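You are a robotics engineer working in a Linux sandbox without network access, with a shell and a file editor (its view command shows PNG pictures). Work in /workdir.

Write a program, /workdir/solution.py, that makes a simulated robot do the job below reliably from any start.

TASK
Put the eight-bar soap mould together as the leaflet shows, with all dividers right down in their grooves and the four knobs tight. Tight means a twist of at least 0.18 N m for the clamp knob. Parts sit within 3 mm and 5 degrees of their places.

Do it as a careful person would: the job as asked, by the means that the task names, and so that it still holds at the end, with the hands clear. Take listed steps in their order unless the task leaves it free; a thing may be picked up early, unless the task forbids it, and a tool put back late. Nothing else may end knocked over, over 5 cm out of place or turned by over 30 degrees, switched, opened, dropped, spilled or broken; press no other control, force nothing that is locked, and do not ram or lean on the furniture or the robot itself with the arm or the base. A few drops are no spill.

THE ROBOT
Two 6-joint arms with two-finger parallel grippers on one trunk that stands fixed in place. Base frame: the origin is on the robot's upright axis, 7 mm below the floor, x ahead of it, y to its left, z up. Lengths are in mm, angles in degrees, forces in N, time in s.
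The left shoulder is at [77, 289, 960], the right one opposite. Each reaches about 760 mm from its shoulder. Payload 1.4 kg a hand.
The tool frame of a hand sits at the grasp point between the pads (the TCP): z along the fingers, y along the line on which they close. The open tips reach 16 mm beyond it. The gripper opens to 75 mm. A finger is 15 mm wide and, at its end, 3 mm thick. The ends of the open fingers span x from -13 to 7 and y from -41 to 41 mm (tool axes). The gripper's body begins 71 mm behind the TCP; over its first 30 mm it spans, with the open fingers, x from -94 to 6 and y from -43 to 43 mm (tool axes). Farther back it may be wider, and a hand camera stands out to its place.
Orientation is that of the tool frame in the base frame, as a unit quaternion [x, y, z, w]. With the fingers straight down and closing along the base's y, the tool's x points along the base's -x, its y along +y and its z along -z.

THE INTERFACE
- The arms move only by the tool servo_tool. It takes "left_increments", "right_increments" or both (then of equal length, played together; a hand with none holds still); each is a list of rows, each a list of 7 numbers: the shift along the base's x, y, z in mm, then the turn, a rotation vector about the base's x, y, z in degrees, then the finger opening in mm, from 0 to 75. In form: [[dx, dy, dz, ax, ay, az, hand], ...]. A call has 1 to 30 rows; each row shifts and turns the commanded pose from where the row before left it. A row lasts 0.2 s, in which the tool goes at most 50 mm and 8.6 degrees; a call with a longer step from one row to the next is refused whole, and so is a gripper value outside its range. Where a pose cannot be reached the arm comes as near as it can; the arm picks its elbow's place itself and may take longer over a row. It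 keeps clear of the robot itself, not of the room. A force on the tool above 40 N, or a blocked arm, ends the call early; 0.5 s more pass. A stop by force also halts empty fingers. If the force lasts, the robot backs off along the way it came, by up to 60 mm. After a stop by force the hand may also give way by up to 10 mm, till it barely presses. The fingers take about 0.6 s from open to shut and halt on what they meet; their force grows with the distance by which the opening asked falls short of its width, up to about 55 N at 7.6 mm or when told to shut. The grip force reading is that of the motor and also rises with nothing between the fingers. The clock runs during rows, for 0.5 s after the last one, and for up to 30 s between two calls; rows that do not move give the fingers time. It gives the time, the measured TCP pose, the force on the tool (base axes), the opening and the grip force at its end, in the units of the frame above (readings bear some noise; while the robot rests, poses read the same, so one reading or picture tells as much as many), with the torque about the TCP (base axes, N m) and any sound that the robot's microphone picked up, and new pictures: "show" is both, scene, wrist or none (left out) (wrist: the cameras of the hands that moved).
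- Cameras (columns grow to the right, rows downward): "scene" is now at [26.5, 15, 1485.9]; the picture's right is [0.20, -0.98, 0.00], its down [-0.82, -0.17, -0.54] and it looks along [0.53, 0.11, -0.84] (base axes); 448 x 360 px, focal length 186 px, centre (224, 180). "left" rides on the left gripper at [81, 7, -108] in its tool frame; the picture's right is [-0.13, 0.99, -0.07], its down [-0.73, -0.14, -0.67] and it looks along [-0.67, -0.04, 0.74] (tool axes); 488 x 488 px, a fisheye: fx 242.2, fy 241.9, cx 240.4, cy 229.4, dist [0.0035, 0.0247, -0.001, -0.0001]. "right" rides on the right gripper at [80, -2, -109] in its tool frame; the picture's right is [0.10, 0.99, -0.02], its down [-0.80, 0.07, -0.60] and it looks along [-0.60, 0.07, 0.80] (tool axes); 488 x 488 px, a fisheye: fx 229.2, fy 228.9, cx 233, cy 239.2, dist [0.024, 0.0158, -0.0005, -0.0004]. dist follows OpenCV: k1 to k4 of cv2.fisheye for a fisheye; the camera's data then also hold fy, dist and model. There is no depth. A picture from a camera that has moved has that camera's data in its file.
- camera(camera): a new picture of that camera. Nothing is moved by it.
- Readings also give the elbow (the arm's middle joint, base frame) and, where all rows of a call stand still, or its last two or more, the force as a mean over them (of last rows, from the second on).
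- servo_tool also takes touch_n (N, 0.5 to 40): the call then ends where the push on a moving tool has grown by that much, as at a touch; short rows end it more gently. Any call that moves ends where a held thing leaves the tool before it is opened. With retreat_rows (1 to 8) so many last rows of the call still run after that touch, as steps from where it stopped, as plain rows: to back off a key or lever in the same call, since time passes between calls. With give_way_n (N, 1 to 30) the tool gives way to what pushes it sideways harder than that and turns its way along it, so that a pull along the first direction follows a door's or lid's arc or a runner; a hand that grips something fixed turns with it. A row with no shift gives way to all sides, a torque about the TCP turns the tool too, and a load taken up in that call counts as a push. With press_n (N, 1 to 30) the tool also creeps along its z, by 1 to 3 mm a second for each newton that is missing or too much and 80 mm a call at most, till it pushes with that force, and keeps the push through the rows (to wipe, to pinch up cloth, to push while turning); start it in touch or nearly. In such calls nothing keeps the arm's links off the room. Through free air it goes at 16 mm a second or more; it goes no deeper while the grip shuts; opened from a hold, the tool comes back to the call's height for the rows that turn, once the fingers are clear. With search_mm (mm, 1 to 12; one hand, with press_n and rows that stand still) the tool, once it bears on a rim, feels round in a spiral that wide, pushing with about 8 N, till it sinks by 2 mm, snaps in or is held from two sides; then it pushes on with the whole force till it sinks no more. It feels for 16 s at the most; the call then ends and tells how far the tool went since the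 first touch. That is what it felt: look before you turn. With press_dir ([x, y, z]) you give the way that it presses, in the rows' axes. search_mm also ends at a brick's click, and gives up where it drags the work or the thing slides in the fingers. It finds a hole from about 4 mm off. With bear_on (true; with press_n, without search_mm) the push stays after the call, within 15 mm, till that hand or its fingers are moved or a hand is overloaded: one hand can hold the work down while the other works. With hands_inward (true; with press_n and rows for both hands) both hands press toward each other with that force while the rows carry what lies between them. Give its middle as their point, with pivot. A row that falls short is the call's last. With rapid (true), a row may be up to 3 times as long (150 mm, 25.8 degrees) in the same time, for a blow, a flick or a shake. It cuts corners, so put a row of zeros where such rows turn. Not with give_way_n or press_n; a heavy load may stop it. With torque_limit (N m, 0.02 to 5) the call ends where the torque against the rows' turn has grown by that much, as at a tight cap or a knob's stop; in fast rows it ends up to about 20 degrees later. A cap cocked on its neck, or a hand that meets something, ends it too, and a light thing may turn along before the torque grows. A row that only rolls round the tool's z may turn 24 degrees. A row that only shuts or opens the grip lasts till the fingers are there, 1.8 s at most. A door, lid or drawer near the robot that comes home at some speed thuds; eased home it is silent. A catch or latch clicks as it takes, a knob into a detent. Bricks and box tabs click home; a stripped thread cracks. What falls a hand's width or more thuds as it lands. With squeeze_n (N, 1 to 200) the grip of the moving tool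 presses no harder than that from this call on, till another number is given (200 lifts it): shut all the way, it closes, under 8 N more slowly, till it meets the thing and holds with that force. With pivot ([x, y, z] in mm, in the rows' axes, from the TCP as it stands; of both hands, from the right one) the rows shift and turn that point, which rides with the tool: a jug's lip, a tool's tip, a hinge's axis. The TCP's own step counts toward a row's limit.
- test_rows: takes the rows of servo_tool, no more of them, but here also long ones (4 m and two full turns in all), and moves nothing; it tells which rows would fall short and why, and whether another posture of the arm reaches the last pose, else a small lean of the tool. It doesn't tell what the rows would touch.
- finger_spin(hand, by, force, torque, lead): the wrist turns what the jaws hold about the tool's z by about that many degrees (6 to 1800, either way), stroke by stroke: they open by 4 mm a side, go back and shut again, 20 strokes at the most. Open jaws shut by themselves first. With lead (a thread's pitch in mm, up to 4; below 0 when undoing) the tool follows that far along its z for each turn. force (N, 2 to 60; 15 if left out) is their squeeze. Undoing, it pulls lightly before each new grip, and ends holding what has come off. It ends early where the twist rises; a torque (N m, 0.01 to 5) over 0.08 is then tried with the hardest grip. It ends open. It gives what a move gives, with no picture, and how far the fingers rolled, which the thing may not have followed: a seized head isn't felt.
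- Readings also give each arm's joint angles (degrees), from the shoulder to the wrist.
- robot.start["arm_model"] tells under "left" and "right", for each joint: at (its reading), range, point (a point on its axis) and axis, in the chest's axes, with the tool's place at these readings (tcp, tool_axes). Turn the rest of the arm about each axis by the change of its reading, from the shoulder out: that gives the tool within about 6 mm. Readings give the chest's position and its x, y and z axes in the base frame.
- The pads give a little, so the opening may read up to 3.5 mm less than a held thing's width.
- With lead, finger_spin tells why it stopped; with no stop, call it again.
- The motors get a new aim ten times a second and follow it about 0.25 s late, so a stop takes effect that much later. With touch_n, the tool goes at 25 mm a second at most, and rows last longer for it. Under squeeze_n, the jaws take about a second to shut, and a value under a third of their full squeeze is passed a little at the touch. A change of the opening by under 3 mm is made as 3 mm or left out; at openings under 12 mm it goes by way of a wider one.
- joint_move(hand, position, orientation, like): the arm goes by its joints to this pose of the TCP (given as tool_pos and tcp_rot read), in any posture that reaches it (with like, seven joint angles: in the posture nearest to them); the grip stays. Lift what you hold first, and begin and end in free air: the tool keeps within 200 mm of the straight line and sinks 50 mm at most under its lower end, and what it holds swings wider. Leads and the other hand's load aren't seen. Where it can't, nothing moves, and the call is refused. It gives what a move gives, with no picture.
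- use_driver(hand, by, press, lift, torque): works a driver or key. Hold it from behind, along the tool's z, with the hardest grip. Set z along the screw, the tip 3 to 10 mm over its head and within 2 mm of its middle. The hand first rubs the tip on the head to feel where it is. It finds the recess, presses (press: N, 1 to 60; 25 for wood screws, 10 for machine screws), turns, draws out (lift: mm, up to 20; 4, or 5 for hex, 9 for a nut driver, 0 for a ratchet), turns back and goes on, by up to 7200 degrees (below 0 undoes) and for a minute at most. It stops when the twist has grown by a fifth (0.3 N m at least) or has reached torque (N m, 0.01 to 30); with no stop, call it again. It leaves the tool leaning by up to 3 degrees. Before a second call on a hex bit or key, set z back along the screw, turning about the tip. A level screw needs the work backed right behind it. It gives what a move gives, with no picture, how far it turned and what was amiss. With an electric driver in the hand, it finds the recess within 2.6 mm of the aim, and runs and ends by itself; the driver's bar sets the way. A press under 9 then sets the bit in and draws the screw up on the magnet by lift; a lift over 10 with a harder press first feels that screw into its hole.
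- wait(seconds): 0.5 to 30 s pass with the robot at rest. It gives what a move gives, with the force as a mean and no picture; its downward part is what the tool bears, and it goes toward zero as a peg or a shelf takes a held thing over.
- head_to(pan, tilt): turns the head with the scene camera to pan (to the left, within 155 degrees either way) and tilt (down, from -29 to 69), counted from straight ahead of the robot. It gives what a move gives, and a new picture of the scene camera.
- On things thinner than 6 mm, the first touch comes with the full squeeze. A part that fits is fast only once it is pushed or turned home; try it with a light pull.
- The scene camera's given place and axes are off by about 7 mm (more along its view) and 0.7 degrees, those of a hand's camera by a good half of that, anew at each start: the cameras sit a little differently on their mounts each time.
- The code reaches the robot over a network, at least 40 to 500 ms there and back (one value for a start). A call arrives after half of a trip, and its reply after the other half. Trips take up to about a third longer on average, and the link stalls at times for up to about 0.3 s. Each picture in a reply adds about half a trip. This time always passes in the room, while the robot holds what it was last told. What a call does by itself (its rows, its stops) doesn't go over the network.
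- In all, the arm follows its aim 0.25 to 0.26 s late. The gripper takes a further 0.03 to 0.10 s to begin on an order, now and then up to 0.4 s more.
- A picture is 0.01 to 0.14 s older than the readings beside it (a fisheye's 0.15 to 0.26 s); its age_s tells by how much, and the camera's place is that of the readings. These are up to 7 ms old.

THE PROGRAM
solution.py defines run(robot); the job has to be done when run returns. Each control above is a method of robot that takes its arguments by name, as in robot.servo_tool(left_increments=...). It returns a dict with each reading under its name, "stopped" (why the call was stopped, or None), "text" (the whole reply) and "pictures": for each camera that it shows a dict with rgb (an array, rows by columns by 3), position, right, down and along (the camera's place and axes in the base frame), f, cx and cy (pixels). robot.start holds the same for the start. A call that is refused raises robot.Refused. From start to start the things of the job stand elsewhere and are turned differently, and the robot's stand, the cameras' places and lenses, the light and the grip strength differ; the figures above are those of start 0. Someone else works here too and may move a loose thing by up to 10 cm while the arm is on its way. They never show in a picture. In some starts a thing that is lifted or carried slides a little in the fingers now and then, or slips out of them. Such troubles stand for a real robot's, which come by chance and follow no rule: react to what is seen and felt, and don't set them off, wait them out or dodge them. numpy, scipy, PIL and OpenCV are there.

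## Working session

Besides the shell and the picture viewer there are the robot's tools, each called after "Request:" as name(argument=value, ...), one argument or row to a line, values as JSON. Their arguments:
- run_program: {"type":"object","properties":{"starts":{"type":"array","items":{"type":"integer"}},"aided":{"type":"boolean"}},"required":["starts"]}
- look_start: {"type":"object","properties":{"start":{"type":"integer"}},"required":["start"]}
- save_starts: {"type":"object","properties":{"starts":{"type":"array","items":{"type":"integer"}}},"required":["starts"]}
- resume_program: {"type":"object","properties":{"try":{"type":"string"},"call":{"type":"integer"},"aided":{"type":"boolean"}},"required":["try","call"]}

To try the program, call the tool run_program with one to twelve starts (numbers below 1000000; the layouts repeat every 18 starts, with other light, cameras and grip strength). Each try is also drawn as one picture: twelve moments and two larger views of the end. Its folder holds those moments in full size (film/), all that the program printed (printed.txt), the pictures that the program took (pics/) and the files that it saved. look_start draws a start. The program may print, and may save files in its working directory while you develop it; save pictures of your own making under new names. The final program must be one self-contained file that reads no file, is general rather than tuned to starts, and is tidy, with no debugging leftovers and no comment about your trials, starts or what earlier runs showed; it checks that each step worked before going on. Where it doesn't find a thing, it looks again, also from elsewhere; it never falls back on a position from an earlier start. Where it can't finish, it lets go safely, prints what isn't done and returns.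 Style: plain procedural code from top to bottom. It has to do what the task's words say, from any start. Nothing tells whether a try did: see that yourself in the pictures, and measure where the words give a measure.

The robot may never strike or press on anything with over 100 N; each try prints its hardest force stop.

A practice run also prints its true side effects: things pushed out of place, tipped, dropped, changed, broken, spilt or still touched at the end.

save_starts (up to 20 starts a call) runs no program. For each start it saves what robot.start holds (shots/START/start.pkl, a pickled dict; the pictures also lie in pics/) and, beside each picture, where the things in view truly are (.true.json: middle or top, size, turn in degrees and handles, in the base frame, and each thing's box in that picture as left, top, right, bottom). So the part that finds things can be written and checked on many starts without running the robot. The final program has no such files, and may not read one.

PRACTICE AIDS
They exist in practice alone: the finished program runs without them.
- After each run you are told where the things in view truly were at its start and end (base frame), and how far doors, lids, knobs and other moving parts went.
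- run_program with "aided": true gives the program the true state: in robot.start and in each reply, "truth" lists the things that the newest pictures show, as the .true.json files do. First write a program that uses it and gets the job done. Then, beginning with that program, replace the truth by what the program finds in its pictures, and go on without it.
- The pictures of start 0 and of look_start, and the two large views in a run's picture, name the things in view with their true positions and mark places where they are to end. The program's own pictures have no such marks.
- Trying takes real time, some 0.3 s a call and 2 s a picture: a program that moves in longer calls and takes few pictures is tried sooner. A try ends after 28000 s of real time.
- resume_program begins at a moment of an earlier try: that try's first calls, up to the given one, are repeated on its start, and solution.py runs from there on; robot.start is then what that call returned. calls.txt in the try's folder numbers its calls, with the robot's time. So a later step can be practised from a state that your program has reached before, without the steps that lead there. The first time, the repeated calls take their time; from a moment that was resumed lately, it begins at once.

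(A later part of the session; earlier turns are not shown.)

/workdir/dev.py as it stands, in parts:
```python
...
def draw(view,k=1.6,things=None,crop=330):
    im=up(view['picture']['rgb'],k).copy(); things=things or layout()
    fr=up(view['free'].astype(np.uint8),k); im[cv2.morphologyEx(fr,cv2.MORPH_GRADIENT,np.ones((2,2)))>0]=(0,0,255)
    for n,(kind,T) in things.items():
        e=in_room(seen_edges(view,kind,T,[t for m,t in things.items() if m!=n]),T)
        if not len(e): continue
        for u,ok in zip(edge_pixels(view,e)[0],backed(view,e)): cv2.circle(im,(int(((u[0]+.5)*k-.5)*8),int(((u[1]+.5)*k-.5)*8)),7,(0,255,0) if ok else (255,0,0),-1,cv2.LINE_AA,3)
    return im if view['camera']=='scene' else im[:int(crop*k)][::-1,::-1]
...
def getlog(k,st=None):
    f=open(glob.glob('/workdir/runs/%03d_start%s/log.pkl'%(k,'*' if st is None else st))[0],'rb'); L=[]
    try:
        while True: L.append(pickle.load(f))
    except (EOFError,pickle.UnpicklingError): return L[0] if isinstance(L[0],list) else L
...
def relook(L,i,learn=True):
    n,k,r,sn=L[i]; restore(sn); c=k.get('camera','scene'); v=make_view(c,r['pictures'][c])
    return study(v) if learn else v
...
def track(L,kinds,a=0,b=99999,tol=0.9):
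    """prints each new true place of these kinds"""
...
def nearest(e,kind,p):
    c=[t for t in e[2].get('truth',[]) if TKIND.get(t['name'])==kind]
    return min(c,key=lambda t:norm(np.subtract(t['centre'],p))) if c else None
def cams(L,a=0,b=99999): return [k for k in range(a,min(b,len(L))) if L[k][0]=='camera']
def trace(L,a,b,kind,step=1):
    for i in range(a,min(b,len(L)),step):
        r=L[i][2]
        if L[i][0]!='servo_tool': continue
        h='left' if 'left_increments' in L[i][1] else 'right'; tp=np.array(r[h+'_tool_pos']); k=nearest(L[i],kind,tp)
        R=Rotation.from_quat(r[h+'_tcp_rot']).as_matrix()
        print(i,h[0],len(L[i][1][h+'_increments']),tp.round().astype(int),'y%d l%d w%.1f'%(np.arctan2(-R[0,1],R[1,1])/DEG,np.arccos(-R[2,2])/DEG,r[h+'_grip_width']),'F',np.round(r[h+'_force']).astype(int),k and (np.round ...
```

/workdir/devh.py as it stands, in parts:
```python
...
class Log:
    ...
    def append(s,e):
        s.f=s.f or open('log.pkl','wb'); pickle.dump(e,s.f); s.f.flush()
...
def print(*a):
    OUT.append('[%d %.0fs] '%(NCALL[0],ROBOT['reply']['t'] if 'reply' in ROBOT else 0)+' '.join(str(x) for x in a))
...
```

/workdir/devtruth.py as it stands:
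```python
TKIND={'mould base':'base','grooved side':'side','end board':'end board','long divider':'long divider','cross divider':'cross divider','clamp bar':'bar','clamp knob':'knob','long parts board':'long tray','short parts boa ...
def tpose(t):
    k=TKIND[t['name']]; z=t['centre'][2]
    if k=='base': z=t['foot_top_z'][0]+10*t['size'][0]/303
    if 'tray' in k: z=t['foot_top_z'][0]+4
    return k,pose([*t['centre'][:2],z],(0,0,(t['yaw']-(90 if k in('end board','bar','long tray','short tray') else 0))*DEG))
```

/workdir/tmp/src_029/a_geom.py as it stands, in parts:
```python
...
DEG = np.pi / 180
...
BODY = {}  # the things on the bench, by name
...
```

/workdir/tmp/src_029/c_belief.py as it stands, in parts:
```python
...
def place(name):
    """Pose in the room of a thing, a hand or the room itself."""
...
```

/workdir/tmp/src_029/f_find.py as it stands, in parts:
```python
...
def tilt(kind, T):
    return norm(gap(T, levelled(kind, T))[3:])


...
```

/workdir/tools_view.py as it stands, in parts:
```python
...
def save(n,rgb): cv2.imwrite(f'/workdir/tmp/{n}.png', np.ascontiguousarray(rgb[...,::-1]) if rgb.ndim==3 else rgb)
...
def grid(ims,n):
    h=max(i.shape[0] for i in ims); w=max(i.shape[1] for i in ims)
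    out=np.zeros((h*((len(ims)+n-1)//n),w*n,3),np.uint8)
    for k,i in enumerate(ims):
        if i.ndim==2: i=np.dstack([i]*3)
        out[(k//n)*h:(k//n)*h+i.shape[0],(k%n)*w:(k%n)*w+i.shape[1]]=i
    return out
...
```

```bash
cd /workdir && cat dev.py | head -150; cat lg.py; ls runs/028_start104 | head; ls runs/028_start104/pics | sed -n 1,400p | tr '\n' ' ' | cut -c1-3000
```

```text
# loads the source modules into one namespace for offline work
import os
os.environ.setdefault('OPENBLAS_NUM_THREADS','1')
import glob,pickle,time,sys
for _f in sorted(glob.glob('/workdir/src/*.py')): exec(compile(open(_f).read(),_f,'exec'))
from tools_view import load,truth,save,up,grid,plot
np.set_printoptions(precision=2,suppress=True,linewidth=200)
exec(open('/workdir/devtruth.py').read())
def draw(view,k=1.6,things=None,crop=330):
    im=up(view['picture']['rgb'],k).copy(); things=things or layout()
    fr=up(view['free'].astype(np.uint8),k); im[cv2.morphologyEx(fr,cv2.MORPH_GRADIENT,np.ones((2,2)))>0]=(0,0,255)
    for n,(kind,T) in things.items():
        e=in_room(seen_edges(view,kind,T,[t for m,t in things.items() if m!=n]),T)
        if not len(e): continue
        for u,ok in zip(edge_pixels(view,e)[0],backed(view,e)): cv2.circle(im,(int(((u[0]+.5)*k-.5)*8),int(((u[1]+.5)*k-.5)*8)),7,(0,255,0) if ok else (255,0,0),-1,cv2.LINE_AA,3)
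    return im if view['camera']=='scene' else im[:int(crop*k)][::-1,::-1]
COV0=COV.copy()
def reset():
    COV[:]=COV0; MEAN[:]=0; BODY.clear(); WHITE.clear()
import zlib
def getlog(k,st=None):
    f=open(glob.glob('/workdir/runs/%03d_start%s/log.pkl'%(k,'*' if st is None else st))[0],'rb'); L=[]
    try:
        while True: L.append(pickle.load(f))
    except (EOFError,pickle.UnpicklingError): return L[0] if isinstance(L[0],list) else L
def restore(b):
    s=pickle.loads(zlib.decompress(b)); n=len(s['MEAN']); MEAN[:]=0; COV[:]=0; MEAN[:n]=s['MEAN']; COV[:n,:n]=s['COV']; BODY.clear(); BODY.update(s['BODY']); ROBOT.update(s['ROBOT']); WHITE.update(s.get('WHITE',{})); LAST_SEEN.update(s.get('LAST_SEEN',{}))
    for h in HANDS: ARM[h].clear(); ARM[h].update(s['ARM'][h])
def moves(L):
    class R: start=L[0][2]
    wake(R); C={h:forward(h,ARM[h]['read']) for h in HANDS}; Q={h:ARM[h]['read'] for h in HANDS}; out=[]
    for i,e in enumerate(L):
        n,k,r=e[:3]
        if n!='servo_tool': continue
        for h in HANDS:
            if h+'_increments' in k:
                c=[C[h]]
                for row in k[h+'_increments']: c.append(nudge(c[-1],np.array(row[:6])*[1,1,1,DEG,DEG,DEG]))
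                C[h]=c[-1]; q=read_joints(h,r); p,a=joint_lines(h,arm_frames(h,q)); tcp=forward(h,q)[:3,3]
                tau=np.cross(a,tcp-p)@r[h+'_force']/1000+a@r[h+'_wrist_torque']
                out.append(dict(i=i,h=h,c=inverse(h,np.array(c))[0]/DEG,q0=Q[h]/DEG,q1=q/DEG,tau=tau,r=r))
            Q[h]=read_joints(h,r)
    return out
def scat(sets,lim,w=330,title='',ylim=None):
    im=np.full((w,w,3),255,np.uint8); ylim=ylim or lim; f=lambda x,y:(int(w/2+x/lim*w/2),int(w/2-y/ylim*w/2))
    for g in np.arange(-10,10.1,.5): cv2.line(im,f(g,-ylim),f(g,ylim),(225,)*3 if g else (0,0,0)); cv2.line(im,f(-lim,g),f(lim,g),(225,)*3 if g else (0,0,0))
    for (X,Y),c in zip(sets,[(255,0,0),(0,150,0),(0,0,255),(200,0,200)]):
        for x,y in zip(X,Y): cv2.circle(im,f(np.clip(x,-lim*.98,lim*.98),y),2,c,-1)
    cv2.putText(im,title,(5,14),0,.5,(0,0,0)); cv2.rectangle(im,(0,0),(w-1,w-1),(0,0,0)); return im
def relook(L,i,learn=True):
    n,k,r,sn=L[i]; restore(sn); c=k.get('camera','scene'); v=make_view(c,r['pictures'][c])
    return study(v) if learn else v
def raw(L,i): return L[i][2]['pictures'][L[i][1].get('camera','scene')]['rgb']
def sub(f,a,b,n=1):
    f=glob.glob('/workdir/src/%s*'%f)[0] if len(f)==1 else f
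    s=open(f).read(); assert s.count(a)>=1,(f,a); open(f,'w').write(s.replace(a,b,n))
def alltruth(L,upto=40):
    out=[]
    for e in L[:upto]:
        for t in e[2].get('truth',[]):
            if not any(o['name']==t['name'] and norm(np.subtract(o['centre'],t['centre']))<6 for o in out): out.append(t)
    return out
def replay(L):
    """yields (i,camera,picture) while following the readings"""
    class R: start=L[0][2]
    reset(); wake(R)
    for i,e in enumerate(L):
        n,k,r=e[:3]
        if n=='servo_tool':
            ROBOT['reply']=r
            for h in HANDS: note_joints(h,read_joints(h,r)); ARM[h]['width']=r[h+'_grip_width']
        if n=='camera': yield i,k['camera'],r['pictures'][k['camera']]
SETS=[(13,s) for s in (180,181,183,184,185,188,189,190,194,195)]+[(12,0),(12,1),(12,2)]
def track(L,kinds,a=0,b=99999,tol=0.9):
    """prints each new true place of these kinds"""
    seen=[]
    for i,e in enumerate(L):
        if e[0] not in('camera','start'): continue
        for t in e[2].get('truth',[]):
            k=TKIND.get(t['name'])
            if k in kinds and not any(o['name']==t['name'] and norm(np.r_[np.subtract(o['centre'],t['centre'])*(.4,.4,1),np.subtract(o['foot_top_z'],t['foot_top_z'])*.5])<tol for o in seen):
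                seen.append(t)
                if a<=i<=b: print('#%d'%i,k[:5],np.round(t['centre'],1),t['foot_top_z'],int(t['yaw']),end='; ')
    print()
def basetruth(L,i):
    for e in L[i::-1]:
        for t in e[2].get('truth',[]):
            if t['name']=='mould base': return tpose(t)[1],t['size'][0]/303
def onbase(L,a,b,kinds=None,every=False):
    """true poses in the base's axes (nominal mm) of parts over the base, whenever they change"""
    last=[];lb=None
    for i in range(a,min(b,len(L))):
        e=L[i]; B,s=basetruth(L,i); o=[]
        for t in e[2].get('truth',[]):
            k=TKIND.get(t['name']); p=apply(inv(B),[t['centre']])[0]/s
            if k in (kinds or SEATS) and abs(p[0])<170 and abs(p[1])<130:
                o.append((k[0].upper(),np.r_[p[:2],p[2]-SEATS[k][0][2,3],(t['yaw']-heading(B)/DEG+45)%90-45 if k!='knob' else 0,t['tilt']]))
        new=[x for x in o if not any(y[0]==x[0] and np.abs(x[1]-y[1]).max()<1.6 for y in last)]
        mv=lb is not None and norm(gap(lb,B)*[1,1,1,60,60,60])>1.6
        if lb is None or mv: lb=B
        rows=e[1].get('left_increments',e[1].get('right_increments',[]))
        if (new or mv) and i>a: print('#%d(%d)'%(i,len(rows)),*['%s[%.0f %.0f %.0f y%.0f t%.0f]'%(x[0],*x[1]) for x in new],'base%s'%B[:2,3] if mv else '',end='| ')
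        last=[y for y in last if not any(y[0]==x[0] and norm(x[1][:2]-y[1][:2])<20 for x in new)]+new
    print('\n')
def state_at(L,i):
    """belief just after call i, from the last picture before it"""
    j=max(k for k in range(i+1) if L[k][0]=='camera'); v=relook(L,j)
    for e in L[j+1:i+1]:
        ROBOT['reply']=e[2]
        for h in HANDS: note_joints(h,read_joints(h,e[2])); ARM[h]['width']=e[2][h+'_grip_width']
    return v
def events(k,st,word):
    import re
    return [(int(m[1]),m[2]) for m in (re.match(r'\[(\d+) \d+s\] %s ?(.*)'%word,l) for l in open('/workdir/runs/%03d_start%d/out.txt'%(k,st))) if m]
def nearest(e,kind,p):
    c=[t for t in e[2].get('truth',[]) if TKIND.get(t['name'])==kind]
    return min(c,key=lambda t:norm(np.subtract(t['centre'],p))) if c else None
def cams(L,a=0,b=99999): return [k for k in range(a,min(b,len(L))) if L[k][0]=='camera']
def trace(L,a,b,kind,step=1):
    for i in range(a,min(b,len(L)),step):
        r=L[i][2]
        if L[i][0]!='servo_tool': continue
        h='left' if 'left_increments' in L[i][1] else 'right'; tp=np.array(r[h+'_tool_pos']); k=nearest(L[i],kind,tp)
        R=Rotation.from_quat(r[h+'_tcp_rot']).as_matrix()
        print(i,h[0],len(L[i][1][h+'_increments']),tp.round().astype(int),'y%d l%d w%.1f'%(np.arctan2(-R[0,1],R[1,1])/DEG,np.arccos(-R[2,2])/DEG,r[h+'_grip_width']),'F',np.round(r[h+'_force']).astype(int),k and (np.round(k['centre']).astype(int).tolist(),int(k['yaw']),k['tilt']))
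"""compact log: python lg.py run start [from to] [level]"""
import sys,re,glob
k,st=int(sys.argv[1]),sys.argv[2]; a,b=(int(sys.argv[3]),int(sys.argv[4])) if len(sys.argv)>4 else (0,99999); lev=sys.argv[5] if len(sys.argv)>5 else ''
out='';last=None
for l in open(glob.glob('runs/%03d_start%s/out.txt'%(k,st))[0]):
    m=re.match(r'\[(\d+) (\d+)s\] (.*)',l)
    if not m or not a<=int(m[1])<=b: continue
    s=m[3]; w=s.split()[0] if s.split() else ''
    for x,y in (('cross divider ','X'),('long divider','L'),('end board ','E'),('side ','S'),('knob ','K'),('bar ','B'),('left','l'),('right','r'),('array',''),('servo_tool','')): s=s.replace(x,y)
    s=re.sub(r' +',' ',s).replace('[ ','[').replace(' ]',']').strip()
    if w=='look':
        if 'l' in lev: out+='\n    #%s %s'%(m[1],s[5:])
    elif w=='enrol':
        if 'e' in lev: out+=' | '+s[6:]
    elif w=='plan':
        if 'p' in lev: out+=' | '+s
    elif w=='misfit':
        if 'm' in lev: out+=' m'+s[s.index('['):]
    elif w=='feel_down': out+=' f' if 'm' in lev else ''
    elif w=='stroke':
        if 's' in lev: out+='\n    #%s %s'%(m[1],s[7:])
    elif w in('shut_on','let_go','recover','Traceback'): pass
    elif w=='!!': out+=' !!#'+m[1]+re.sub(r'stopped in row|; the commanded pose is now the measured one','',s[5:])[:110]
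    elif l[m.start(3)]==' ': out+=' <'+s+'>' if 'n' in lev else ''
    else: out+=('\n' if lev else '; ')+'%s/%ss %s'%(m[1],m[2],s[:70])
print(out)
calls.txt
film
film.png
log.pkl
out.txt
pics
printed.txt
solution.py
000_left.json 000_left.png 000_right.json 000_right.png 000_scene.json 000_scene.png 004_scene.json 004_scene.png 005_scene.json 005_scene.png 011_right.json 011_right.png 013_right.json 013_right.png 016_right.json 016_right.png 020_left.json 020_left.png 023_left.json 023_left.png 026_left.json 026_left.png 029_left.json 029_left.png 031_left.json 031_left.png 034_left.json 034_left.png 036_left.json 036_left.png 040_right.json 040_right.png 043_right.json 043_right.png 045_right.json 045_right.png 048_right.json 048_right.png 052_left.json 052_left.png 060_right.json 060_right.png 114_left.json 114_left.png 116_left.json 116_left.png 118_left.json 118_left.png 120_left.json 120_left.png 126_left.json 126_left.png 131_left.json 131_left.png 133_right.json 133_right.png 138_left.json 138_left.png 141_left.json 141_left.png 144_right.json 144_right.png 147_left.json 147_left.png 153_left.json 153_left.png 156_left.json 156_left.png 158_left.json 158_left.png 164_left.json 164_left.png 167_left.json 167_left.png 170_right.json 170_right.png 174_left.json 174_left.png 179_left.json 179_left.png 181_right.json 181_right.png 185_left.json 185_left.png 190_left.json 190_left.png 194_right.json 194_right.png 196_right.json 196_right.png 201_right.json 201_right.png 204_right.json 204_right.png 207_left.json 207_left.png 211_right.json 211_right.png 213_right.json 213_right.png 216_left.json 216_left.png 219_right.json 219_right.png 224_right.json 224_right.png 228_left.json 228_left.png 235_left.json 235_left.png 239_right.json 239_right.png 241_right.json 241_right.png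 245_right.json 245_right.png 248_right.json 248_right.png 256_right.json 256_right.png 259_left.json 259_left.png 261_left.json 261_left.png 266_left.json 266_left.png 268_left.json 268_left.png 270_right.json 270_right.png 274_left.json 274_left.png 277_left.json 277_left.png 279_right.json 279_right.png 282_left.json 282_left.png 287_left.json 287_left.png 289_left.json 289_left.png 292_left.json 292_left.png 297_left.json 297_left.png 300_left.json 300_left.png 302_right.json 302_right.png 307_left.json 307_left.png 309_left.json 309_left.png 311_right.json 311_right.png 314_left.json 314_left.png 316_right.json 316_right.png 320_left.json 320_left.png 325_left.json 325_left.png 327_left.json 327_left.png 329_left.json 329_left.png 335_left.json 335_left.png 339_right.json 339_right.png 341_right.json 341_right.png 343_right.json 343_right.png 345_right.json 345_right.png 347_right.json 347_right.png 349_right.json 349_right.png 354_right.json 354_right.png 358_right.json 358_right.png 360_left.json 360_left.png 364_right.json 364_right.png 366_right.json 366_right.png 368_left.json 368_left.png 371_right.json 371_right.png 377_right.json 377_right.png 380_left.json 380_left.png 382_left.json 382_left.png 390_left.json 390_left.png 394_right.json 394_right.png 396_right.json 396_right.png 401_right.json 401_right.png 404_right.json 404_right.png 406_left.json 406_left.png 414_left.js
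```

```bash
cd /workdir && cat > t104.py <<'EOF'
from dev import *
L=getlog(28,104)
track(L,['cross divider'],0,700)
trace(L,395,424,'cross divider')
print(cams(L,394,445))
trace(L,660,684,'cross divider')
EOF
python t104.py 2>&1 | cut -c1-3500
```

```text
#0 cross [ 508. -200.  767.] [745.0, 788.0] 175; #0 cross [ 496. -252.  767.] [745.0, 788.0] 176; #0 cross [ 500. -284.  767.] [745.0, 788.0] 175; #169 cross [ 495. -267.  760.] [744.0, 775.0] 175; #169 cross [ 500. -286.  767.] [745.0, 789.0] 175; #311 cross [ 507. -200.  828.] [806.0, 850.0] 175; #314 cross [415.  83. 865.] [843.0, 888.0] 161; #320 cross [416.  83. 830.] [808.0, 852.0] 162; #322 cross [417.  82. 817.] [795.0, 839.0] 162; #327 cross [418.  82. 779.] [757.0, 802.0] 162; #345 cross [418.  82. 779.] [757.0, 800.0] 162; #355 cross [ 495. -269.  758.] [744.0, 771.0] 175; #355 cross [ 499. -287.  829.] [807.0, 851.0] 175; #358 cross [357.  -1. 903.] [879.0, 927.0] -89; #369 cross [433. 134. 872.] [850.0, 893.0] -18; #375 cross [432. 134. 828.] [806.0, 851.0] -19; #378 cross [435. 133. 818.] [796.0, 841.0] -19; #383 cross [435. 133. 813.] [791.0, 835.0] -18; #388 cross [436. 133. 783.] [760.0, 806.0] -19; #390 cross [436. 133. 779.] [757.0, 801.0] -19; #429 cross [ 494. -266.  758.] [744.0, 771.0] 175; #508 cross [ 494. -263.  758.] [744.0, 771.0] 175; #639 cross [ 493. -260.  758.] [744.0, 771.0] 175; 
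396 l 14 [248 471 996] y29 l11 w74.6 F [-1 -2 -2] ([436, 133, 779], -19, 0)
397 r 13 [ 449 -324  832] y-2 l55 w74.8 F [0 0 1] ([495, -269, 758], 175, 58)
399 r 6 [ 448 -305  794] y-1 l60 w16.1 F [0 0 0] ([495, -269, 758], 175, 58)
401 r 11 [ 458 -284  778] y0 l62 w16.1 F [ 0 -2  3] ([495, -268, 758], 175, 58)
402 r 11 [ 459 -284  777] y0 l62 w16.1 F [ 0 -1  0] ([494, -268, 758], 175, 58)
403 l 2 [248 471 996] y29 l11 w74.6 F [ 0  0 -2] ([436, 133, 779], -19, 0)
404 r 2 [ 459 -283  778] y0 l62 w16.1 F [ 1 -1  0] ([494, -268, 758], 175, 58)
405 r 2 [ 458 -283  777] y0 l62 w28.2 F [ 0 -1  0] ([494, -268, 758], 175, 58)
406 r 11 [ 461 -282  841] y0 l62 w28.2 F [ 0  0 -1] ([494, -268, 758], 175, 58)
407 r 22 [ 476 -205  897] y74 l19 w74.6 F [-4 -2  0] ([494, -268, 758], 175, 58)
409 r 12 [ 497 -210  926] y7 l19 w74.6 F [-4 -2 -2] ([494, -268, 758], 175, 58)
411 r 10 [ 492 -319  949] y-6 l17 w74.6 F [4 0 1] ([494, -268, 758], 175, 58)
413 r 9 [ 519 -243  884] y31 l5 w74.6 F [-4  0 -1] ([494, -268, 758], 175, 58)
415 r 12 [ 498 -220  838] y-6 l27 w74.6 F [-3 -1  0] ([494, -268, 758], 175, 58)
417 r 7 [ 494 -253  784] y-6 l28 w51.7 F [-2  1  0] ([494, -268, 758], 175, 58)
419 r 11 [ 492 -250  782] y-6 l28 w51.7 F [-6 -1  0] ([494, -268, 758], 175, 58)
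420 r 11 [ 497 -250  787] y-6 l28 w51.7 F [4 1 0] ([494, -268, 758], 175, 58)
421 r 11 [ 495 -249  783] y-6 l28 w51.7 F [3 1 0] ([494, -268, 758], 175, 58)
422 r 7 [ 494 -257  772] y-6 l28 w51.7 F [1 2 2] ([494, -268, 758], 175, 58)
423 r 6 [ 496 -262  778] y-6 l29 w0.0 F [-1  0  0] ([494, -266, 758], 175, 58)
[395, 398, 400, 408, 410, 412, 414, 416, 418, 429, 431, 433, 435, 437, 439]
660 r 11 [ 485 -213  942] y14 l14 w75.0 F [-1  0 -1] ([493, -260, 758], 175, 58)
662 r 10 [ 499 -305  935] y-8 l15 w75.0 F [0 0 0] ([493, -260, 758], 175, 58)
664 r 13 [ 512 -212  865] y64 l7 w75.0 F [1 0 0] ([493, -260, 758], 175, 58)
666 r 6 [ 481 -171  896] y79 l19 w75.0 F [3 2 0] ([493, -260, 758], 175, 58)
668 r 11 [ 476 -176  958] y17 l17 w75.0 F [-4 -2 -2] ([493, -260, 758], 175, 58)
670 r 8 [ 515 -272  926] y1 l15 w75.0 F [-6  2 -1] ([493, -260, 758], 175, 58)
672 r 6 [ 520 -227  883] y17 l7 w75.0 F [-7 -2 -1] ([493, -260, 758], 175, 58)
674 r 10 [ 484 -209  840] y-5 l32 w75.0 F [4 1 0] ([493, -260, 758], 175, 58)
676 r 7 [ 481 -238  784] y-5 l34 w53.9 F [0 0 1] ([493, -260, 758], 175, 58)
678 r 6 [ 482 -244  777] y-5 l36 w53.9 F [1 3 6] ([493, -260, 758], 175, 58)
679 r 11 [ 483 -244  778] y-6 l36 w53.9 F [0 0 2] ([493, -261, 758], 175, 58)
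680 r 7 [ 483 -244  778] y-6 l36 w0.0 F [0 0 0] ([493, -261, 758], 175, 58)
681 l 2 [248 471 997] y29 l11 w74.6 F [0 0 0] ([436, 133, 779], -19, 0)
682 r 2 [ 483 -244  778] y-6 l36 w0.0 F [ 1 -1  0] ([493, -261, 758], 175, 58)
683 r 2 [ 483 -244  777] y-6 l36 w12.1 F [1 0 1] ([493, -261, 758], 175, 58)
```

```bash
cd /workdir && cat > t104.py <<'EOF'
from dev import *
L=getlog(28,104)
ims=[]
for i in (398,410,414,418,439,677):
    if L[i][0]!='camera':
        i=max(cams(L,0,i+1))
    v=relook(L,i)
    n=[n for n in BODY if BODY[n].get('kind')=='cross divider' and BODY[n]['parent'] is None]
    for m in n:
        T=place(m); print(i,m,T[:3,3].round(1),'tilt',tilt('cross divider',T)/DEG,T[:3,:3].round(2).tolist(),v['backing'].get(m))
    ims.append(draw(v,1.3))
save('a',grid(ims,3))
t=nearest(L[414],'cross divider',(494,-268,758)); print(t)
EOF
python t104.py 2>&1 | cut -c1-1500; cat src/b_shapes.py | sed -n 1,125p
```

```text
398 cross divider 2 [ 483.8 -271.9  752.8] tilt 31.575248368763912 [[-1.0, -0.06, -0.08], [0.1, -0.52, -0.85], [0.01, -0.85, 0.52]] (np.float64(0.8533333333333334), 150)
418 cross divider 2 [ 482.9 -272.3  753.5] tilt 29.135327305909563 [[-0.99, -0.07, -0.09], [0.11, -0.48, -0.87], [0.02, -0.87, 0.49]] (np.float64(0.7647058823529411), 136)
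439 cross divider 2 [ 481.  -270.4  753.9] tilt 30.749974594133313 [[-0.99, -0.07, -0.08], [0.1, -0.51, -0.86], [0.02, -0.86, 0.51]] (np.float64(0.7007299270072993), 137)
677 cross divider 2 [ 479.  -268.6  753.5] tilt 32.405538133312234 [[-0.99, -0.07, -0.07], [0.1, -0.53, -0.84], [0.02, -0.84, 0.54]] (np.float64(0.7218045112781954), 133)
{'name': 'cross divider', 'centre': [494.0, -268.0, 758.0], 'size': [167.0, 4.0, 44.0], 'yaw': 175.0, 'tilt': 58, 'foot_top_z': [744.0, 771.0]}
# ---------------------------------------------------------------- the kit's shapes
# At nominal size; the kit's true scale is measured. Each thing's origin is its middle, with x along its
# length, y toward its grooved face and z up. An edge sample is a point, a direction and, for the outline
# of a round stud, a sideways offset.

STUDS = np.array([(x, y, 79.0) for x in (-128.6, 128.6) for y in (-90.0, 90.0)])  # their tips, on the base
LINER = np.array([107.4, 81.0, 10.2])  # a corner of the white liner, on the base
LEAFLET_LEAN = 35 * DEG
COUNT = {"base": 1, "side": 2, "end board": 2, "long divider": 1, "cross divider": 3, "bar": 2, "knob": 4,
         "long tray": 1, "short tray": 1, "leaflet": 1}
FURNISHINGS = ("long tray", "short tray", "leaflet")
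NAMES = {kind: [f"{kind} {i + 1}" if n > 1 else kind for i in range(n)] for kind, n in COUNT.items()}


def line(a, b, spacing=4.0, offset=0.0):
    a, b = np.array(a, float), np.array(b, float)
    n = max(1, int(norm(b - a) / spacing))
    return np.c_[a + np.outer((np.arange(n) + 0.5) / n, b - a), np.tile([*unit(b - a), offset], (n, 1))]


def ring(x, y, z, radius, n=10, lobes=0.0):
    """A level ring, with six lobes of that height."""
    a = np.arange(n) * 2 * np.pi / n
    here, ahead = ((radius + lobes * np.cos(6 * b))[:, None] * np.c_[np.cos(b), np.sin(b), 0 * b]
                   for b in (a, a + 0.01))
    return np.c_[here + (x, y, z), unit(ahead - here), 0 * a]


def board(size, cuts=(), depth=0.0, axis=1, sign=1, spacing=4.0):
    """A board with cuts (place, width) of one depth in the face that looks along sign * axis."""
    half = np.array(size, float) / 2
    length, face, other = half[0], sign * half[axis], half[3 - axis]
    floor = face - sign * depth

    def point(x, across, along):
        return (x, across, along) if axis == 1 else (x, along, across)

    outline = [(length, face), (length, -face), (-length, -face), (-length, face)]
    stops, marks = [-length], []
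    for x, width in cuts:
        a, b = x - width / 2, x + width / 2
        outline += [(a, face), (a, floor), (b, floor), (b, face)]
        stops += [a, b]
        marks += [(*point(x, (face + floor) / 2, h), width) for h in (-other, other)]
        marks += [(*point(x, face, share * other), width) for share in (-0.6, 0, 0.6)]
    edges = []
    for a, b in zip(outline, outline[1:] + outline[:1]):
        for p, q in [(point(*a, h), point(*b, h)) for h in (-other, other)] + [(point(*a, -other), point(*a, other))]:
            edges.append(line(p, q, spacing / 2 if p[1] != q[1] else spacing))
    boxes = [(point(-length, -face, -other), point(length, floor, other))]
    if cuts:
        boxes += [(point(a, -face, -other), point(b, face, other))
                  for a, b in np.reshape(stops + [length], (-1, 2))]
    return dict(half=half, edges=np.vstack(edges), marks=np.reshape(marks, (-1, 4)), boxes=np.sort(boxes, 1),
                solids=np.array([[-half, half]]))


def make_shapes():
    narrow = [(-54.7, 5.3), (0, 5.3), (54.7, 5.3)]
    shapes = {"base": board((302.2, 216.2, 18)),
              "side": board((287, 18, 45), [(-113.4, 13.4), *narrow, (113.4, 13.4)], 5),
              "end board": board((170.4, 12, 45), [(0, 5.2)], 4),
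              "long divider": board((221, 4, 44), narrow, 22.6, axis=2),
              "cross divider": board((170.2, 4, 44), [(0, 5.4)], 22.6, axis=2, sign=-1),
              "bar": board((208, 32, 10)),
              "knob": board((30, 30, 18)),
              "long tray": board((303, 232, 8), spacing=8),
              "short tray": board((252, 232, 8), spacing=8),
              "leaflet": board((420, 2, 315), spacing=10)}
    more = {"side": [ring(x, 0, z, 3.7) for x in (-128.6, 128.6) for z in (-22.5, 22.5)],
            "bar": [ring(x, 0, z, 3.7) for x in (-90, 90) for z in (-5, 5)],
            "base": [line((x, y, 12), (x, y, z - 3), offset=r) for x, y, z in STUDS for r in (-2.9, 2.9)]}
    corners = LINER * [(1, 1, 1), (-1, 1, 1), (-1, -1, 1), (1, -1, 1)]
    more["base"] += [line(corners[i - 1], corners[i]) for i in range(4)]
    for kind, edges in more.items():
        shapes[kind]["edges"] = np.vstack([shapes[kind]["edges"], *edges])
    shapes["base"]["half"] = np.array([151.5, 108.5, 10])
    studs = np.stack([STUDS - (3, 3, 70), STUDS + (3, 3, 0)], 1)
    shapes["base"]["solids"] = np.vstack([[[-shapes["base"]["half"], shapes["base"]["half"]]], studs])
    head = [ring(0, 0, 9, 3, 8), *(ring(0, 0, z, 14.7, 42, 0.5) for z in (8.8, -2.6))]
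    boss = [ring(0, 0, -9, 7.1, 18), *(line((0, 0, -9), (0, 0, -3), 2, r) for r in (-7.1, 7.1))]
    bulk = ((13.3, 5.5, -2.6), (10.2, 10.2, -2.6), (5.5, 13.3, -2.6), (4.9, 4.9, -9))
    shapes["knob"]["edges"] = np.vstack(head + boss)
    shapes["knob"]["boxes"] = np.array([[(-x, -y, z), (x, y, 9)] for x, y, z in bulk])
    shapes["knob"]["solids"] = np.array([[(-x, -y, -9), (x, y, 9)] for x, y in ((15, 6), (11.5, 11.5), (6, 15))])
    return shapes


def make_hand_balls():
    """Balls that fill a shut hand: middle, radius, and the way each one goes as the fingers open."""
    level = [-60, -50, -40, -30, -20, -10, 0, 16]
    back = [-94, -90, -65, -50, -38, -28, -19, -4]
    thick = [23.5, 23.3, 20, 16, 11.5, 7, 5.3, 2.6]
    balls = []
    for z in (14.6, 11.5, 8, 4, 0, -4, -9, -14, -20, -28, -38, -50):
        r = np.interp(z, level, thick) / 2
        rear = np.interp(z, level, back)
        for x in np.linspace(6 - r, rear + r, int((6 - rear) / max(3, 1.4 * r))):
            balls += [(x, side * r, z, r, side) for side in (-1, 1)]
    balls += [(x, y, -75, 16, 0) for x in (-87, -61, -35, -9) for y in (-30, -10, 10, 30)]
    balls += [(-44, 0, z, 32, 0) for z in (-110, -135, -160, -190)]
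    balls += [(x, 0, z, 15, 0) for x, z in ((0, -168), (22, -157), (44, -146), (66, -135))]
    return np.array(balls + [(88, 0, -115, 24, 0)])


SHAPE = make_shapes()
HAND_BALLS = make_hand_balls()


def hand_balls(opening):
    """Middles, in the tool's axes, and radii of the balls that fill a hand."""
    return HAND_BALLS[:, :3] + np.outer(HAND_BALLS[:, 4], (0, opening / 2, 0)), HAND_BALLS[:, 3]


def limb_balls(frames):
    """Middles and radii of the balls that fill an arm above its hand."""
    shoulder, elbow, knuckle = (frame[..., None, :3, 3] for frame in frames[:3])
    along = np.linspace(0, 1, 6)[:, None]
    middles = [shoulder + along * (elbow - shoulder), elbow + along * (knuckle - elbow),
               apply(frames[3], [(62, 0, 0)])]
    return np.concatenate(middles, -2), np.full(13, 40.0)
```

View /workdir/tmp/a.png

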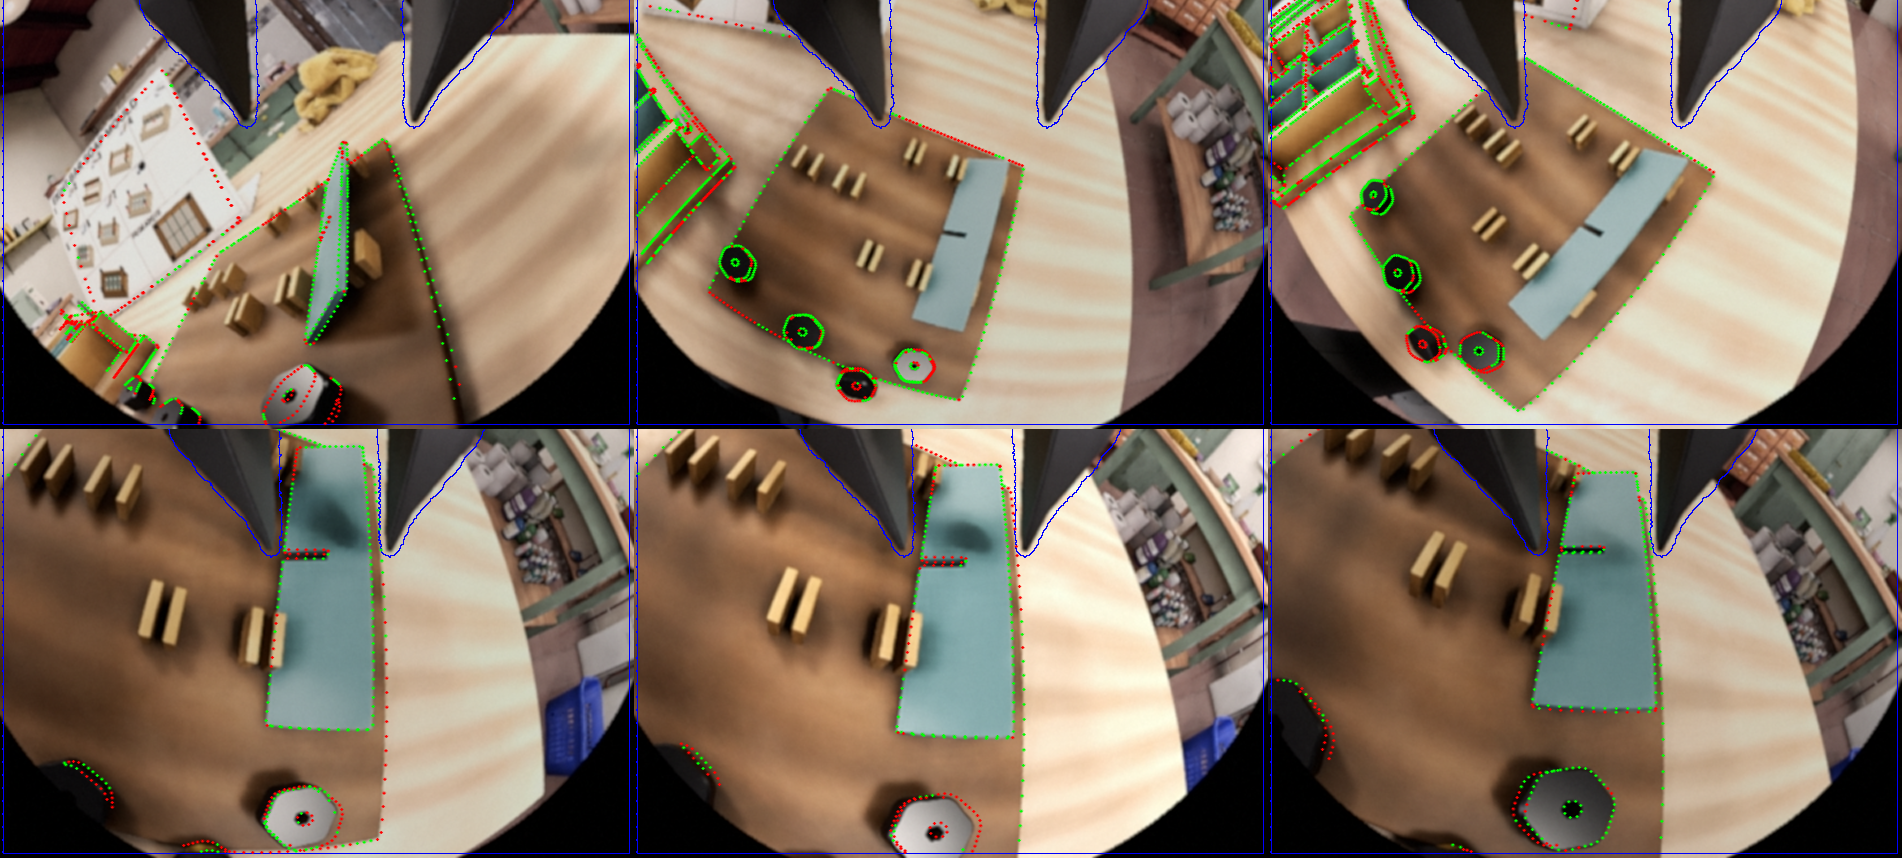

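```bash
cd /workdir && cat src/g_plan.py
```

```text
# ---------------------------------------------------------------- choosing hands and grips

def make_seats():
    """Where each part belongs on the base, in the leaflet's order."""
    def seat(x, y, z, degrees):
        return pose((x, y, z), (0, 0, degrees * DEG))

    return {"side": [seat(0, -90, 32.5, 0), seat(0, 90, 32.5, 180)],
            "end board": [seat(113.4, 0, 32.5, 90), seat(-113.4, 0, 32.5, -90)],
            "long divider": [seat(0, 0, 32.2, 0)],
            "cross divider": [seat(x, 0, 32.2, 90) for x in (-54.7, 0, 54.7)],
            "bar": [seat(x, 0, 60, 90) for x in (-128.6, 128.6)],
            "knob": [seat(x, y, 74, 0) for x, y, _ in STUDS]}


SEATS = make_seats()
ENTRY = {"side": 69, "end board": 45, "long divider": 45, "cross divider": 45, "bar": 24, "knob": 14}  # over the seat
WEIGHT = {"side": 1.4, "end board": 0.6, "long divider": 0.4, "cross divider": 0.3, "bar": 0.9, "knob": 0.1}  # about N


def seat_pose(seat, base=None):
    scaled = seat.copy()
    scaled[:3, 3] *= scale()
    return (place("base") if base is None else base) @ scaled


def seated(kind):
    return [name for name in NAMES[kind] if name in BODY and BODY[name]["parent"] == "base"]


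def free_seats(kind):
    return [seat for seat in SEATS[kind] if not any(np.allclose(BODY[name]["seat"], seat) for name in seated(kind))]


def twins(kind):
    """The turns that leave a part looking the same."""
    if kind == "knob":
        return spin(2, np.arange(24) * 15 * DEG)
    axes = {"side": [1], "end board": [1], "bar": [0, 1, 2]}.get(kind, [2])
    return np.array([np.eye(4)] + [spin(axis, np.pi) for axis in axes])


def grips(kind, all_faces):
    """Tool poses in a part's axes from which it can be held, and how awkward each one is."""
    half = SHAPE[kind]["half"] * scale()
    faces, places, yaws, leans = [0, 180, 90, -90], np.linspace(-0.75, 0.75, 11) * half[0], [0, 180], range(-16, 41, 8)
    if kind == "knob":
        faces, places, yaws = faces[:2], [0], [0, 90, 180, 270] if all_faces else yaws
        leans = range(-56, 57, 8) if all_faces else range(-24, 41, 8)
    poses, costs = [], []
    for roll in faces if all_faces else faces[:1]:
        height = half[1 if roll % 180 else 2]
        deepest = min((26 if kind == "side" else 24) * scale(), 2 * height - (4 if kind == "knob" else 1))
        depths = [deepest, 15] if deepest > 20 else [deepest, 8] if deepest > 12 else [deepest]
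        for depth, x, yaw, lean in itertools.product(depths, places, np.radians(yaws), np.radians(leans)):
            tips = 16 * np.cos(lean) + max(6 * np.sin(lean), -4 * np.sin(lean))
            poses.append(spin(0, roll * DEG) @ hand_pose((x, 0, height - depth + tips), yaw, lean))
            costs.append((WEIGHT[kind] * x / 45) ** 2 + abs(x) / 100 + lean ** 2 + 1.5 * (depth < deepest))
    ends = apply(inv(np.array(poses)), half * [(-1, 0, 1), (1, 0, 1)])
    unseen = np.any(ends[..., 0] - 81 > 0.15 * (ends[..., 2] + 108), 1)
    return np.array(poses), np.array(costs) + 0.7 * unseen * (kind in ("end board", "cross divider"))


def grip_width(kind, grip):
    half = SHAPE[kind]["half"] * scale()
    return 2 * half[np.argmax(np.abs(grip[..., :3, 1]), -1) * (kind != "knob")]


def strain(hand, poses, rise=0.0):
    """How near the joints come to their limits at these tool poses and rise mm above them; inf: out of reach."""
    room = np.minimum(reach(hand, poses)[1], reach(hand, raised(poses, rise))[1]) / DEG
    return np.where(room > 3, (np.maximum(14 - room, 0) / 8) ** 2, np.inf)


def finger_room(poses, openings, boxes):
    """Least gap between the boxes and a hand at each pose and opening."""
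    middles = HAND_BALLS[:, :3] + np.multiply.outer(openings / 2, np.outer(HAND_BALLS[:, 4], (0, 1, 0)))
    radii = HAND_BALLS[:, 3] + np.clip(HAND_BALLS[:, 3] - 8, 0, 4)
    return clearance(apply(poses, middles), radii, boxes, 6.0)


def access(hand, name, spots, held, rise, slack=4.0):
    """Cost of each grip on the part at each spot, coming from above with slack mm beside each finger."""
    poses = spots[:, None] @ held
    slant = poses[..., 2, 2] + 1
    cost = np.where(slant < 0.55, strain(hand, poses, rise) + (8 * np.maximum(slant - 0.25, 0)) ** 2, np.inf)
    able = np.isfinite(cost)
    if able.any():
        openings = np.broadcast_to(grip_width(BODY[name]["kind"], held), able.shape)[able] + 2 * slack
        boxes = solids([name])
        room = finger_room(shift(z=3) @ poses[able], openings, boxes)
        cost[able] += np.where(room > -3.5, 0.3 * np.maximum(3 - room, 0) ** 2, np.inf)
    return cost


def resting_spots(name):
    """Poses on the mould at which a part may be stood down for a new grip."""
    kind = BODY[name]["kind"]
    if "divider" in kind:
        return np.zeros((0, 4, 4))
    floor = {"bar": 55, "knob": 65}.get(kind, LINER[2])
    across = (-128.6, 128.6) if kind == "knob" else (-55, 0, 55)
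    spots = np.array([seat_pose(pose((x, y, floor + SHAPE[kind]["half"][2]), (0, 0, yaw * DEG)))
                      for x in across for y in (-35, 35) for yaw in range(0, 360, 20)])
    middles, radii = thing_balls(name)
    return spots[clearance(apply(shift(z=8) @ spots, middles), radii, solids([name])) > 6]


def meeting_spots(all_faces):
    """Poses over the mould at which a part may pass from hand to hand."""
    rolls = range(0, 360, 45) if all_faces else [0]
    return np.array([shift(x, y, bench() + z) @ spin(2, yaw * DEG) @ spin(0, roll * DEG)
                     for x, y, z in ((350, 0, 170), (420, 0, 170), (380, 70, 170), (380, -70, 170), (370, 0, 240))
                     for yaw in range(0, 360, 30) for roll in rolls])


def hands_apart(kind, held):
    """For each pair of grips, the gap between two hands that hold the part so."""
    bulk = HAND_BALLS[(HAND_BALLS[:, 3] > 12) & (np.abs(HAND_BALLS[:, 1]) != 10), :4]
    tips = [(0, 0, 8, 12), (-10, 0, -12, 20)]
    if kind == "knob":
        tips = [(x, y, z, 1) for x, z in ((0, 12), (-8, 0)) for y in (-17, 17)]
    bulk = np.vstack([bulk, tips, [(-15, 0, -40, 28), (-45, 0, -45, 28), (-72, 0, -58, 24)]])
    middles, radii = np.float32(apply(held, bulk[:, :3])), np.float32(bulk[:, 3])
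    return np.array([ball_gap(middles, radii, one, radii) for one in middles])


def reach_cost(base, holds):
    """How hard the seats are to reach with the base at that pose, given the grips for each kind."""
    total = 0.0
    for kind, (held, awkward) in holds.items():
        for seat in SEATS[kind]:
            poses = (seat_pose(seat, base) @ twins(kind))[:, None] @ held
            upright = poses[..., 2, 2] < -0.7
            costs = [strain(hand, poses[upright], ENTRY[kind] * scale() + 20) for hand in HANDS]
            if kind == "knob":
                total += max(1 / (0.02 + np.isfinite(costs).mean(1).max()) - 2, 0)
            else:
                total += min(30, (costs + np.broadcast_to(awkward, upright.shape)[upright]).min())
    return total


def better_stand():
    """Where to draw the base so that the arms reach all of it; None if it is well placed."""
    base = place("base")
    holds = {kind: tuple(part[::3] for part in grips(kind, False)) for kind in ("side", "end board", "bar")}
    holds["knob"] = tuple(part[:9] for part in grips("knob", False))
    inset = half_size("base") - 4
    rim = np.vstack([frame_points(*inset[:2]), lattice((-1, 1), (-1, 1), [0]) * inset])
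    boxes = solids(family("base"))[1:]
    least = min(clearance(apply(base, rim), 4, boxes), 4)
    best, lowest = None, reach_cost(base, holds) - 5
    for x, y, degrees in itertools.product(range(0, -71, -7), (0, -10, 10, -20, 20, -30, 30), range(-20, 21, 4)):
        way = np.array([nudge(base, share * np.array([x, y, 0, 0, 0, degrees * DEG])) for share in (0.3, 0.65, 1)])
        cost = (x * x + y * y) / 30 ** 2 + (degrees / 10) ** 2
        on_bench = apply(inv(ROBOT["bench edge"]) @ way[-1], rim)[:, 0].min() > 0
        if cost < lowest and on_bench and clearance(apply(way, rim), 4, boxes).min() >= least - 1:
            cost += reach_cost(way[-1], holds)
            if cost < lowest:
                best, lowest = way[-1], cost
    return best


def seating_cost(hand, name, goals, held):
    """Cost of putting a part in its seat, for each of its twin poses there and each grip."""
    kind = BODY[name]["kind"]
    cost = access(hand, name, goals, held, ENTRY[kind] * scale() + 14, 5.0)
    if kind == "knob":
        for side in (-1, 1):
            cost += np.minimum(strain(hand, (goals @ spin(2, side * 35 * DEG))[:, None] @ held), 2)
    return cost


def taking_ways(name, held):
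    """Poses into which the closing fingers may square a loose part, and what that costs with each grip."""
    T, kind = place(name), BODY[name]["kind"]
    if kind == "knob":
        return T @ twins(kind), np.zeros((1, len(held)))
    lean = np.arctan2(T[2, 1], T[2, 2])
    skews = np.array([0, 10, 20] if 25 * DEG < abs(lean) < 78 * DEG else [0]) * DEG
    rim = shift(z=half_size(name)[2] - 8)
    costs = np.outer((skews / 0.2) ** 2, np.where(held[:, 2, 2] < -0.5, 1, 1000))
    costs += (len(skews) > 1) * np.minimum((held[:, 0, 3] / 15) ** 2, 8)  # what it leans on stands near its ends
    return T @ rim @ spin(0, -np.sign(lean) * skews) @ inv(rim), costs


def next_step(name, seats, whim, detours):
    """The next thing to do to get a part to one of the seats, with the cost of the whole way.

    whim adds chance to the choice of grips; with detours the part may be stood down or handed over on its way.
    """
    kind, holder = BODY[name]["kind"], BODY[name]["parent"]
    now = place(name) @ twins(kind)
    upward = tool(holder)[:3, 2] * -1 if holder in HANDS else UP
    set_place(name, now[np.argmax(now[:, :3, 2] @ upward - 1e-3 * np.arange(len(now)))], holder)
    all_faces = place(name)[:3, 2] @ upward < 0.5
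    held, awkward = grips(kind, all_faces)
    awkward += whim * RNG.random(len(held))
    if holder in HANDS:
        held, awkward = np.concatenate([held, [inv(place(name)) @ tool(holder)]]), np.r_[awkward, 50]
    goals = np.concatenate([seat_pose(seat) @ twins(kind) for seat in seats])
    starts, skewing = taking_ways(name, held)
    taking = {hand: access(hand, name, starts, held, 50) + awkward + skewing for hand in HANDS if holder not in HANDS}

    to_go, steps = {}, {}
    for hand in HANDS:
        cost = seating_cost(hand, name, goals, held)
        to_go[hand], steps[hand] = cost.min(0), [dict(do="seat", spot=goals[i]) for i in cost.argmin(0)]

    def first_step():
        if holder in HANDS:
            return dict(steps[holder][-1], hand=holder, cost=to_go[holder][-1])
        hand = min(HANDS, key=lambda h: (taking[h] + to_go[h]).min())
        total = taking[hand] + to_go[hand]
        i, j = np.unravel_index(total.argmin(), total.shape)
        return dict(do="take", hand=hand, grip=inv(place(name)) @ starts[i] @ held[j], cost=total[i, j],
                    then=steps[hand][j])

    def improve(hand, cost, step_for):
        for j in np.flatnonzero(cost < to_go[hand]):
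            to_go[hand][j], steps[hand][j] = cost[j], step_for(j)

    if not detours:
        return first_step()
    rests, meetings = resting_spots(name), meeting_spots(all_faces)
    resting = {hand: access(hand, name, rests, held, 70) for hand in HANDS}
    meeting = {hand: strain(hand, meetings[:, None] @ held) + strain(hand, meetings[:, None] @ held @ shift(z=-45))
               for hand in HANDS}
    apart = hands_apart(kind, held)
    crowding = np.where(apart > 10, (np.maximum(25 - apart, 0) / 10) ** 2, np.inf)
    for _ in range(3):
        for hand in HANDS:
            if len(rests):
                onward = np.min([(resting[h] + awkward + to_go[h]).min(1) for h in HANDS], 0)
                cost = resting[hand] + onward[:, None] + 5
                improve(hand, cost.min(0), lambda j: dict(do="rest", spot=rests[cost[:, j].argmin()]))
            for spot, mine, theirs in zip(meetings, meeting[hand], meeting[OTHER[hand]] + awkward + to_go[OTHER[hand]]):
                able = np.flatnonzero(np.isfinite(theirs))
                if len(able) and np.isfinite(mine).any():
                    cost = crowding[:, able] + theirs[able]
                    improve(hand, mine + cost.min(1) + 5,
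                            lambda j: dict(do="pass", spot=spot, grip=held[able[cost[j].argmin()]]))
    return first_step()
```

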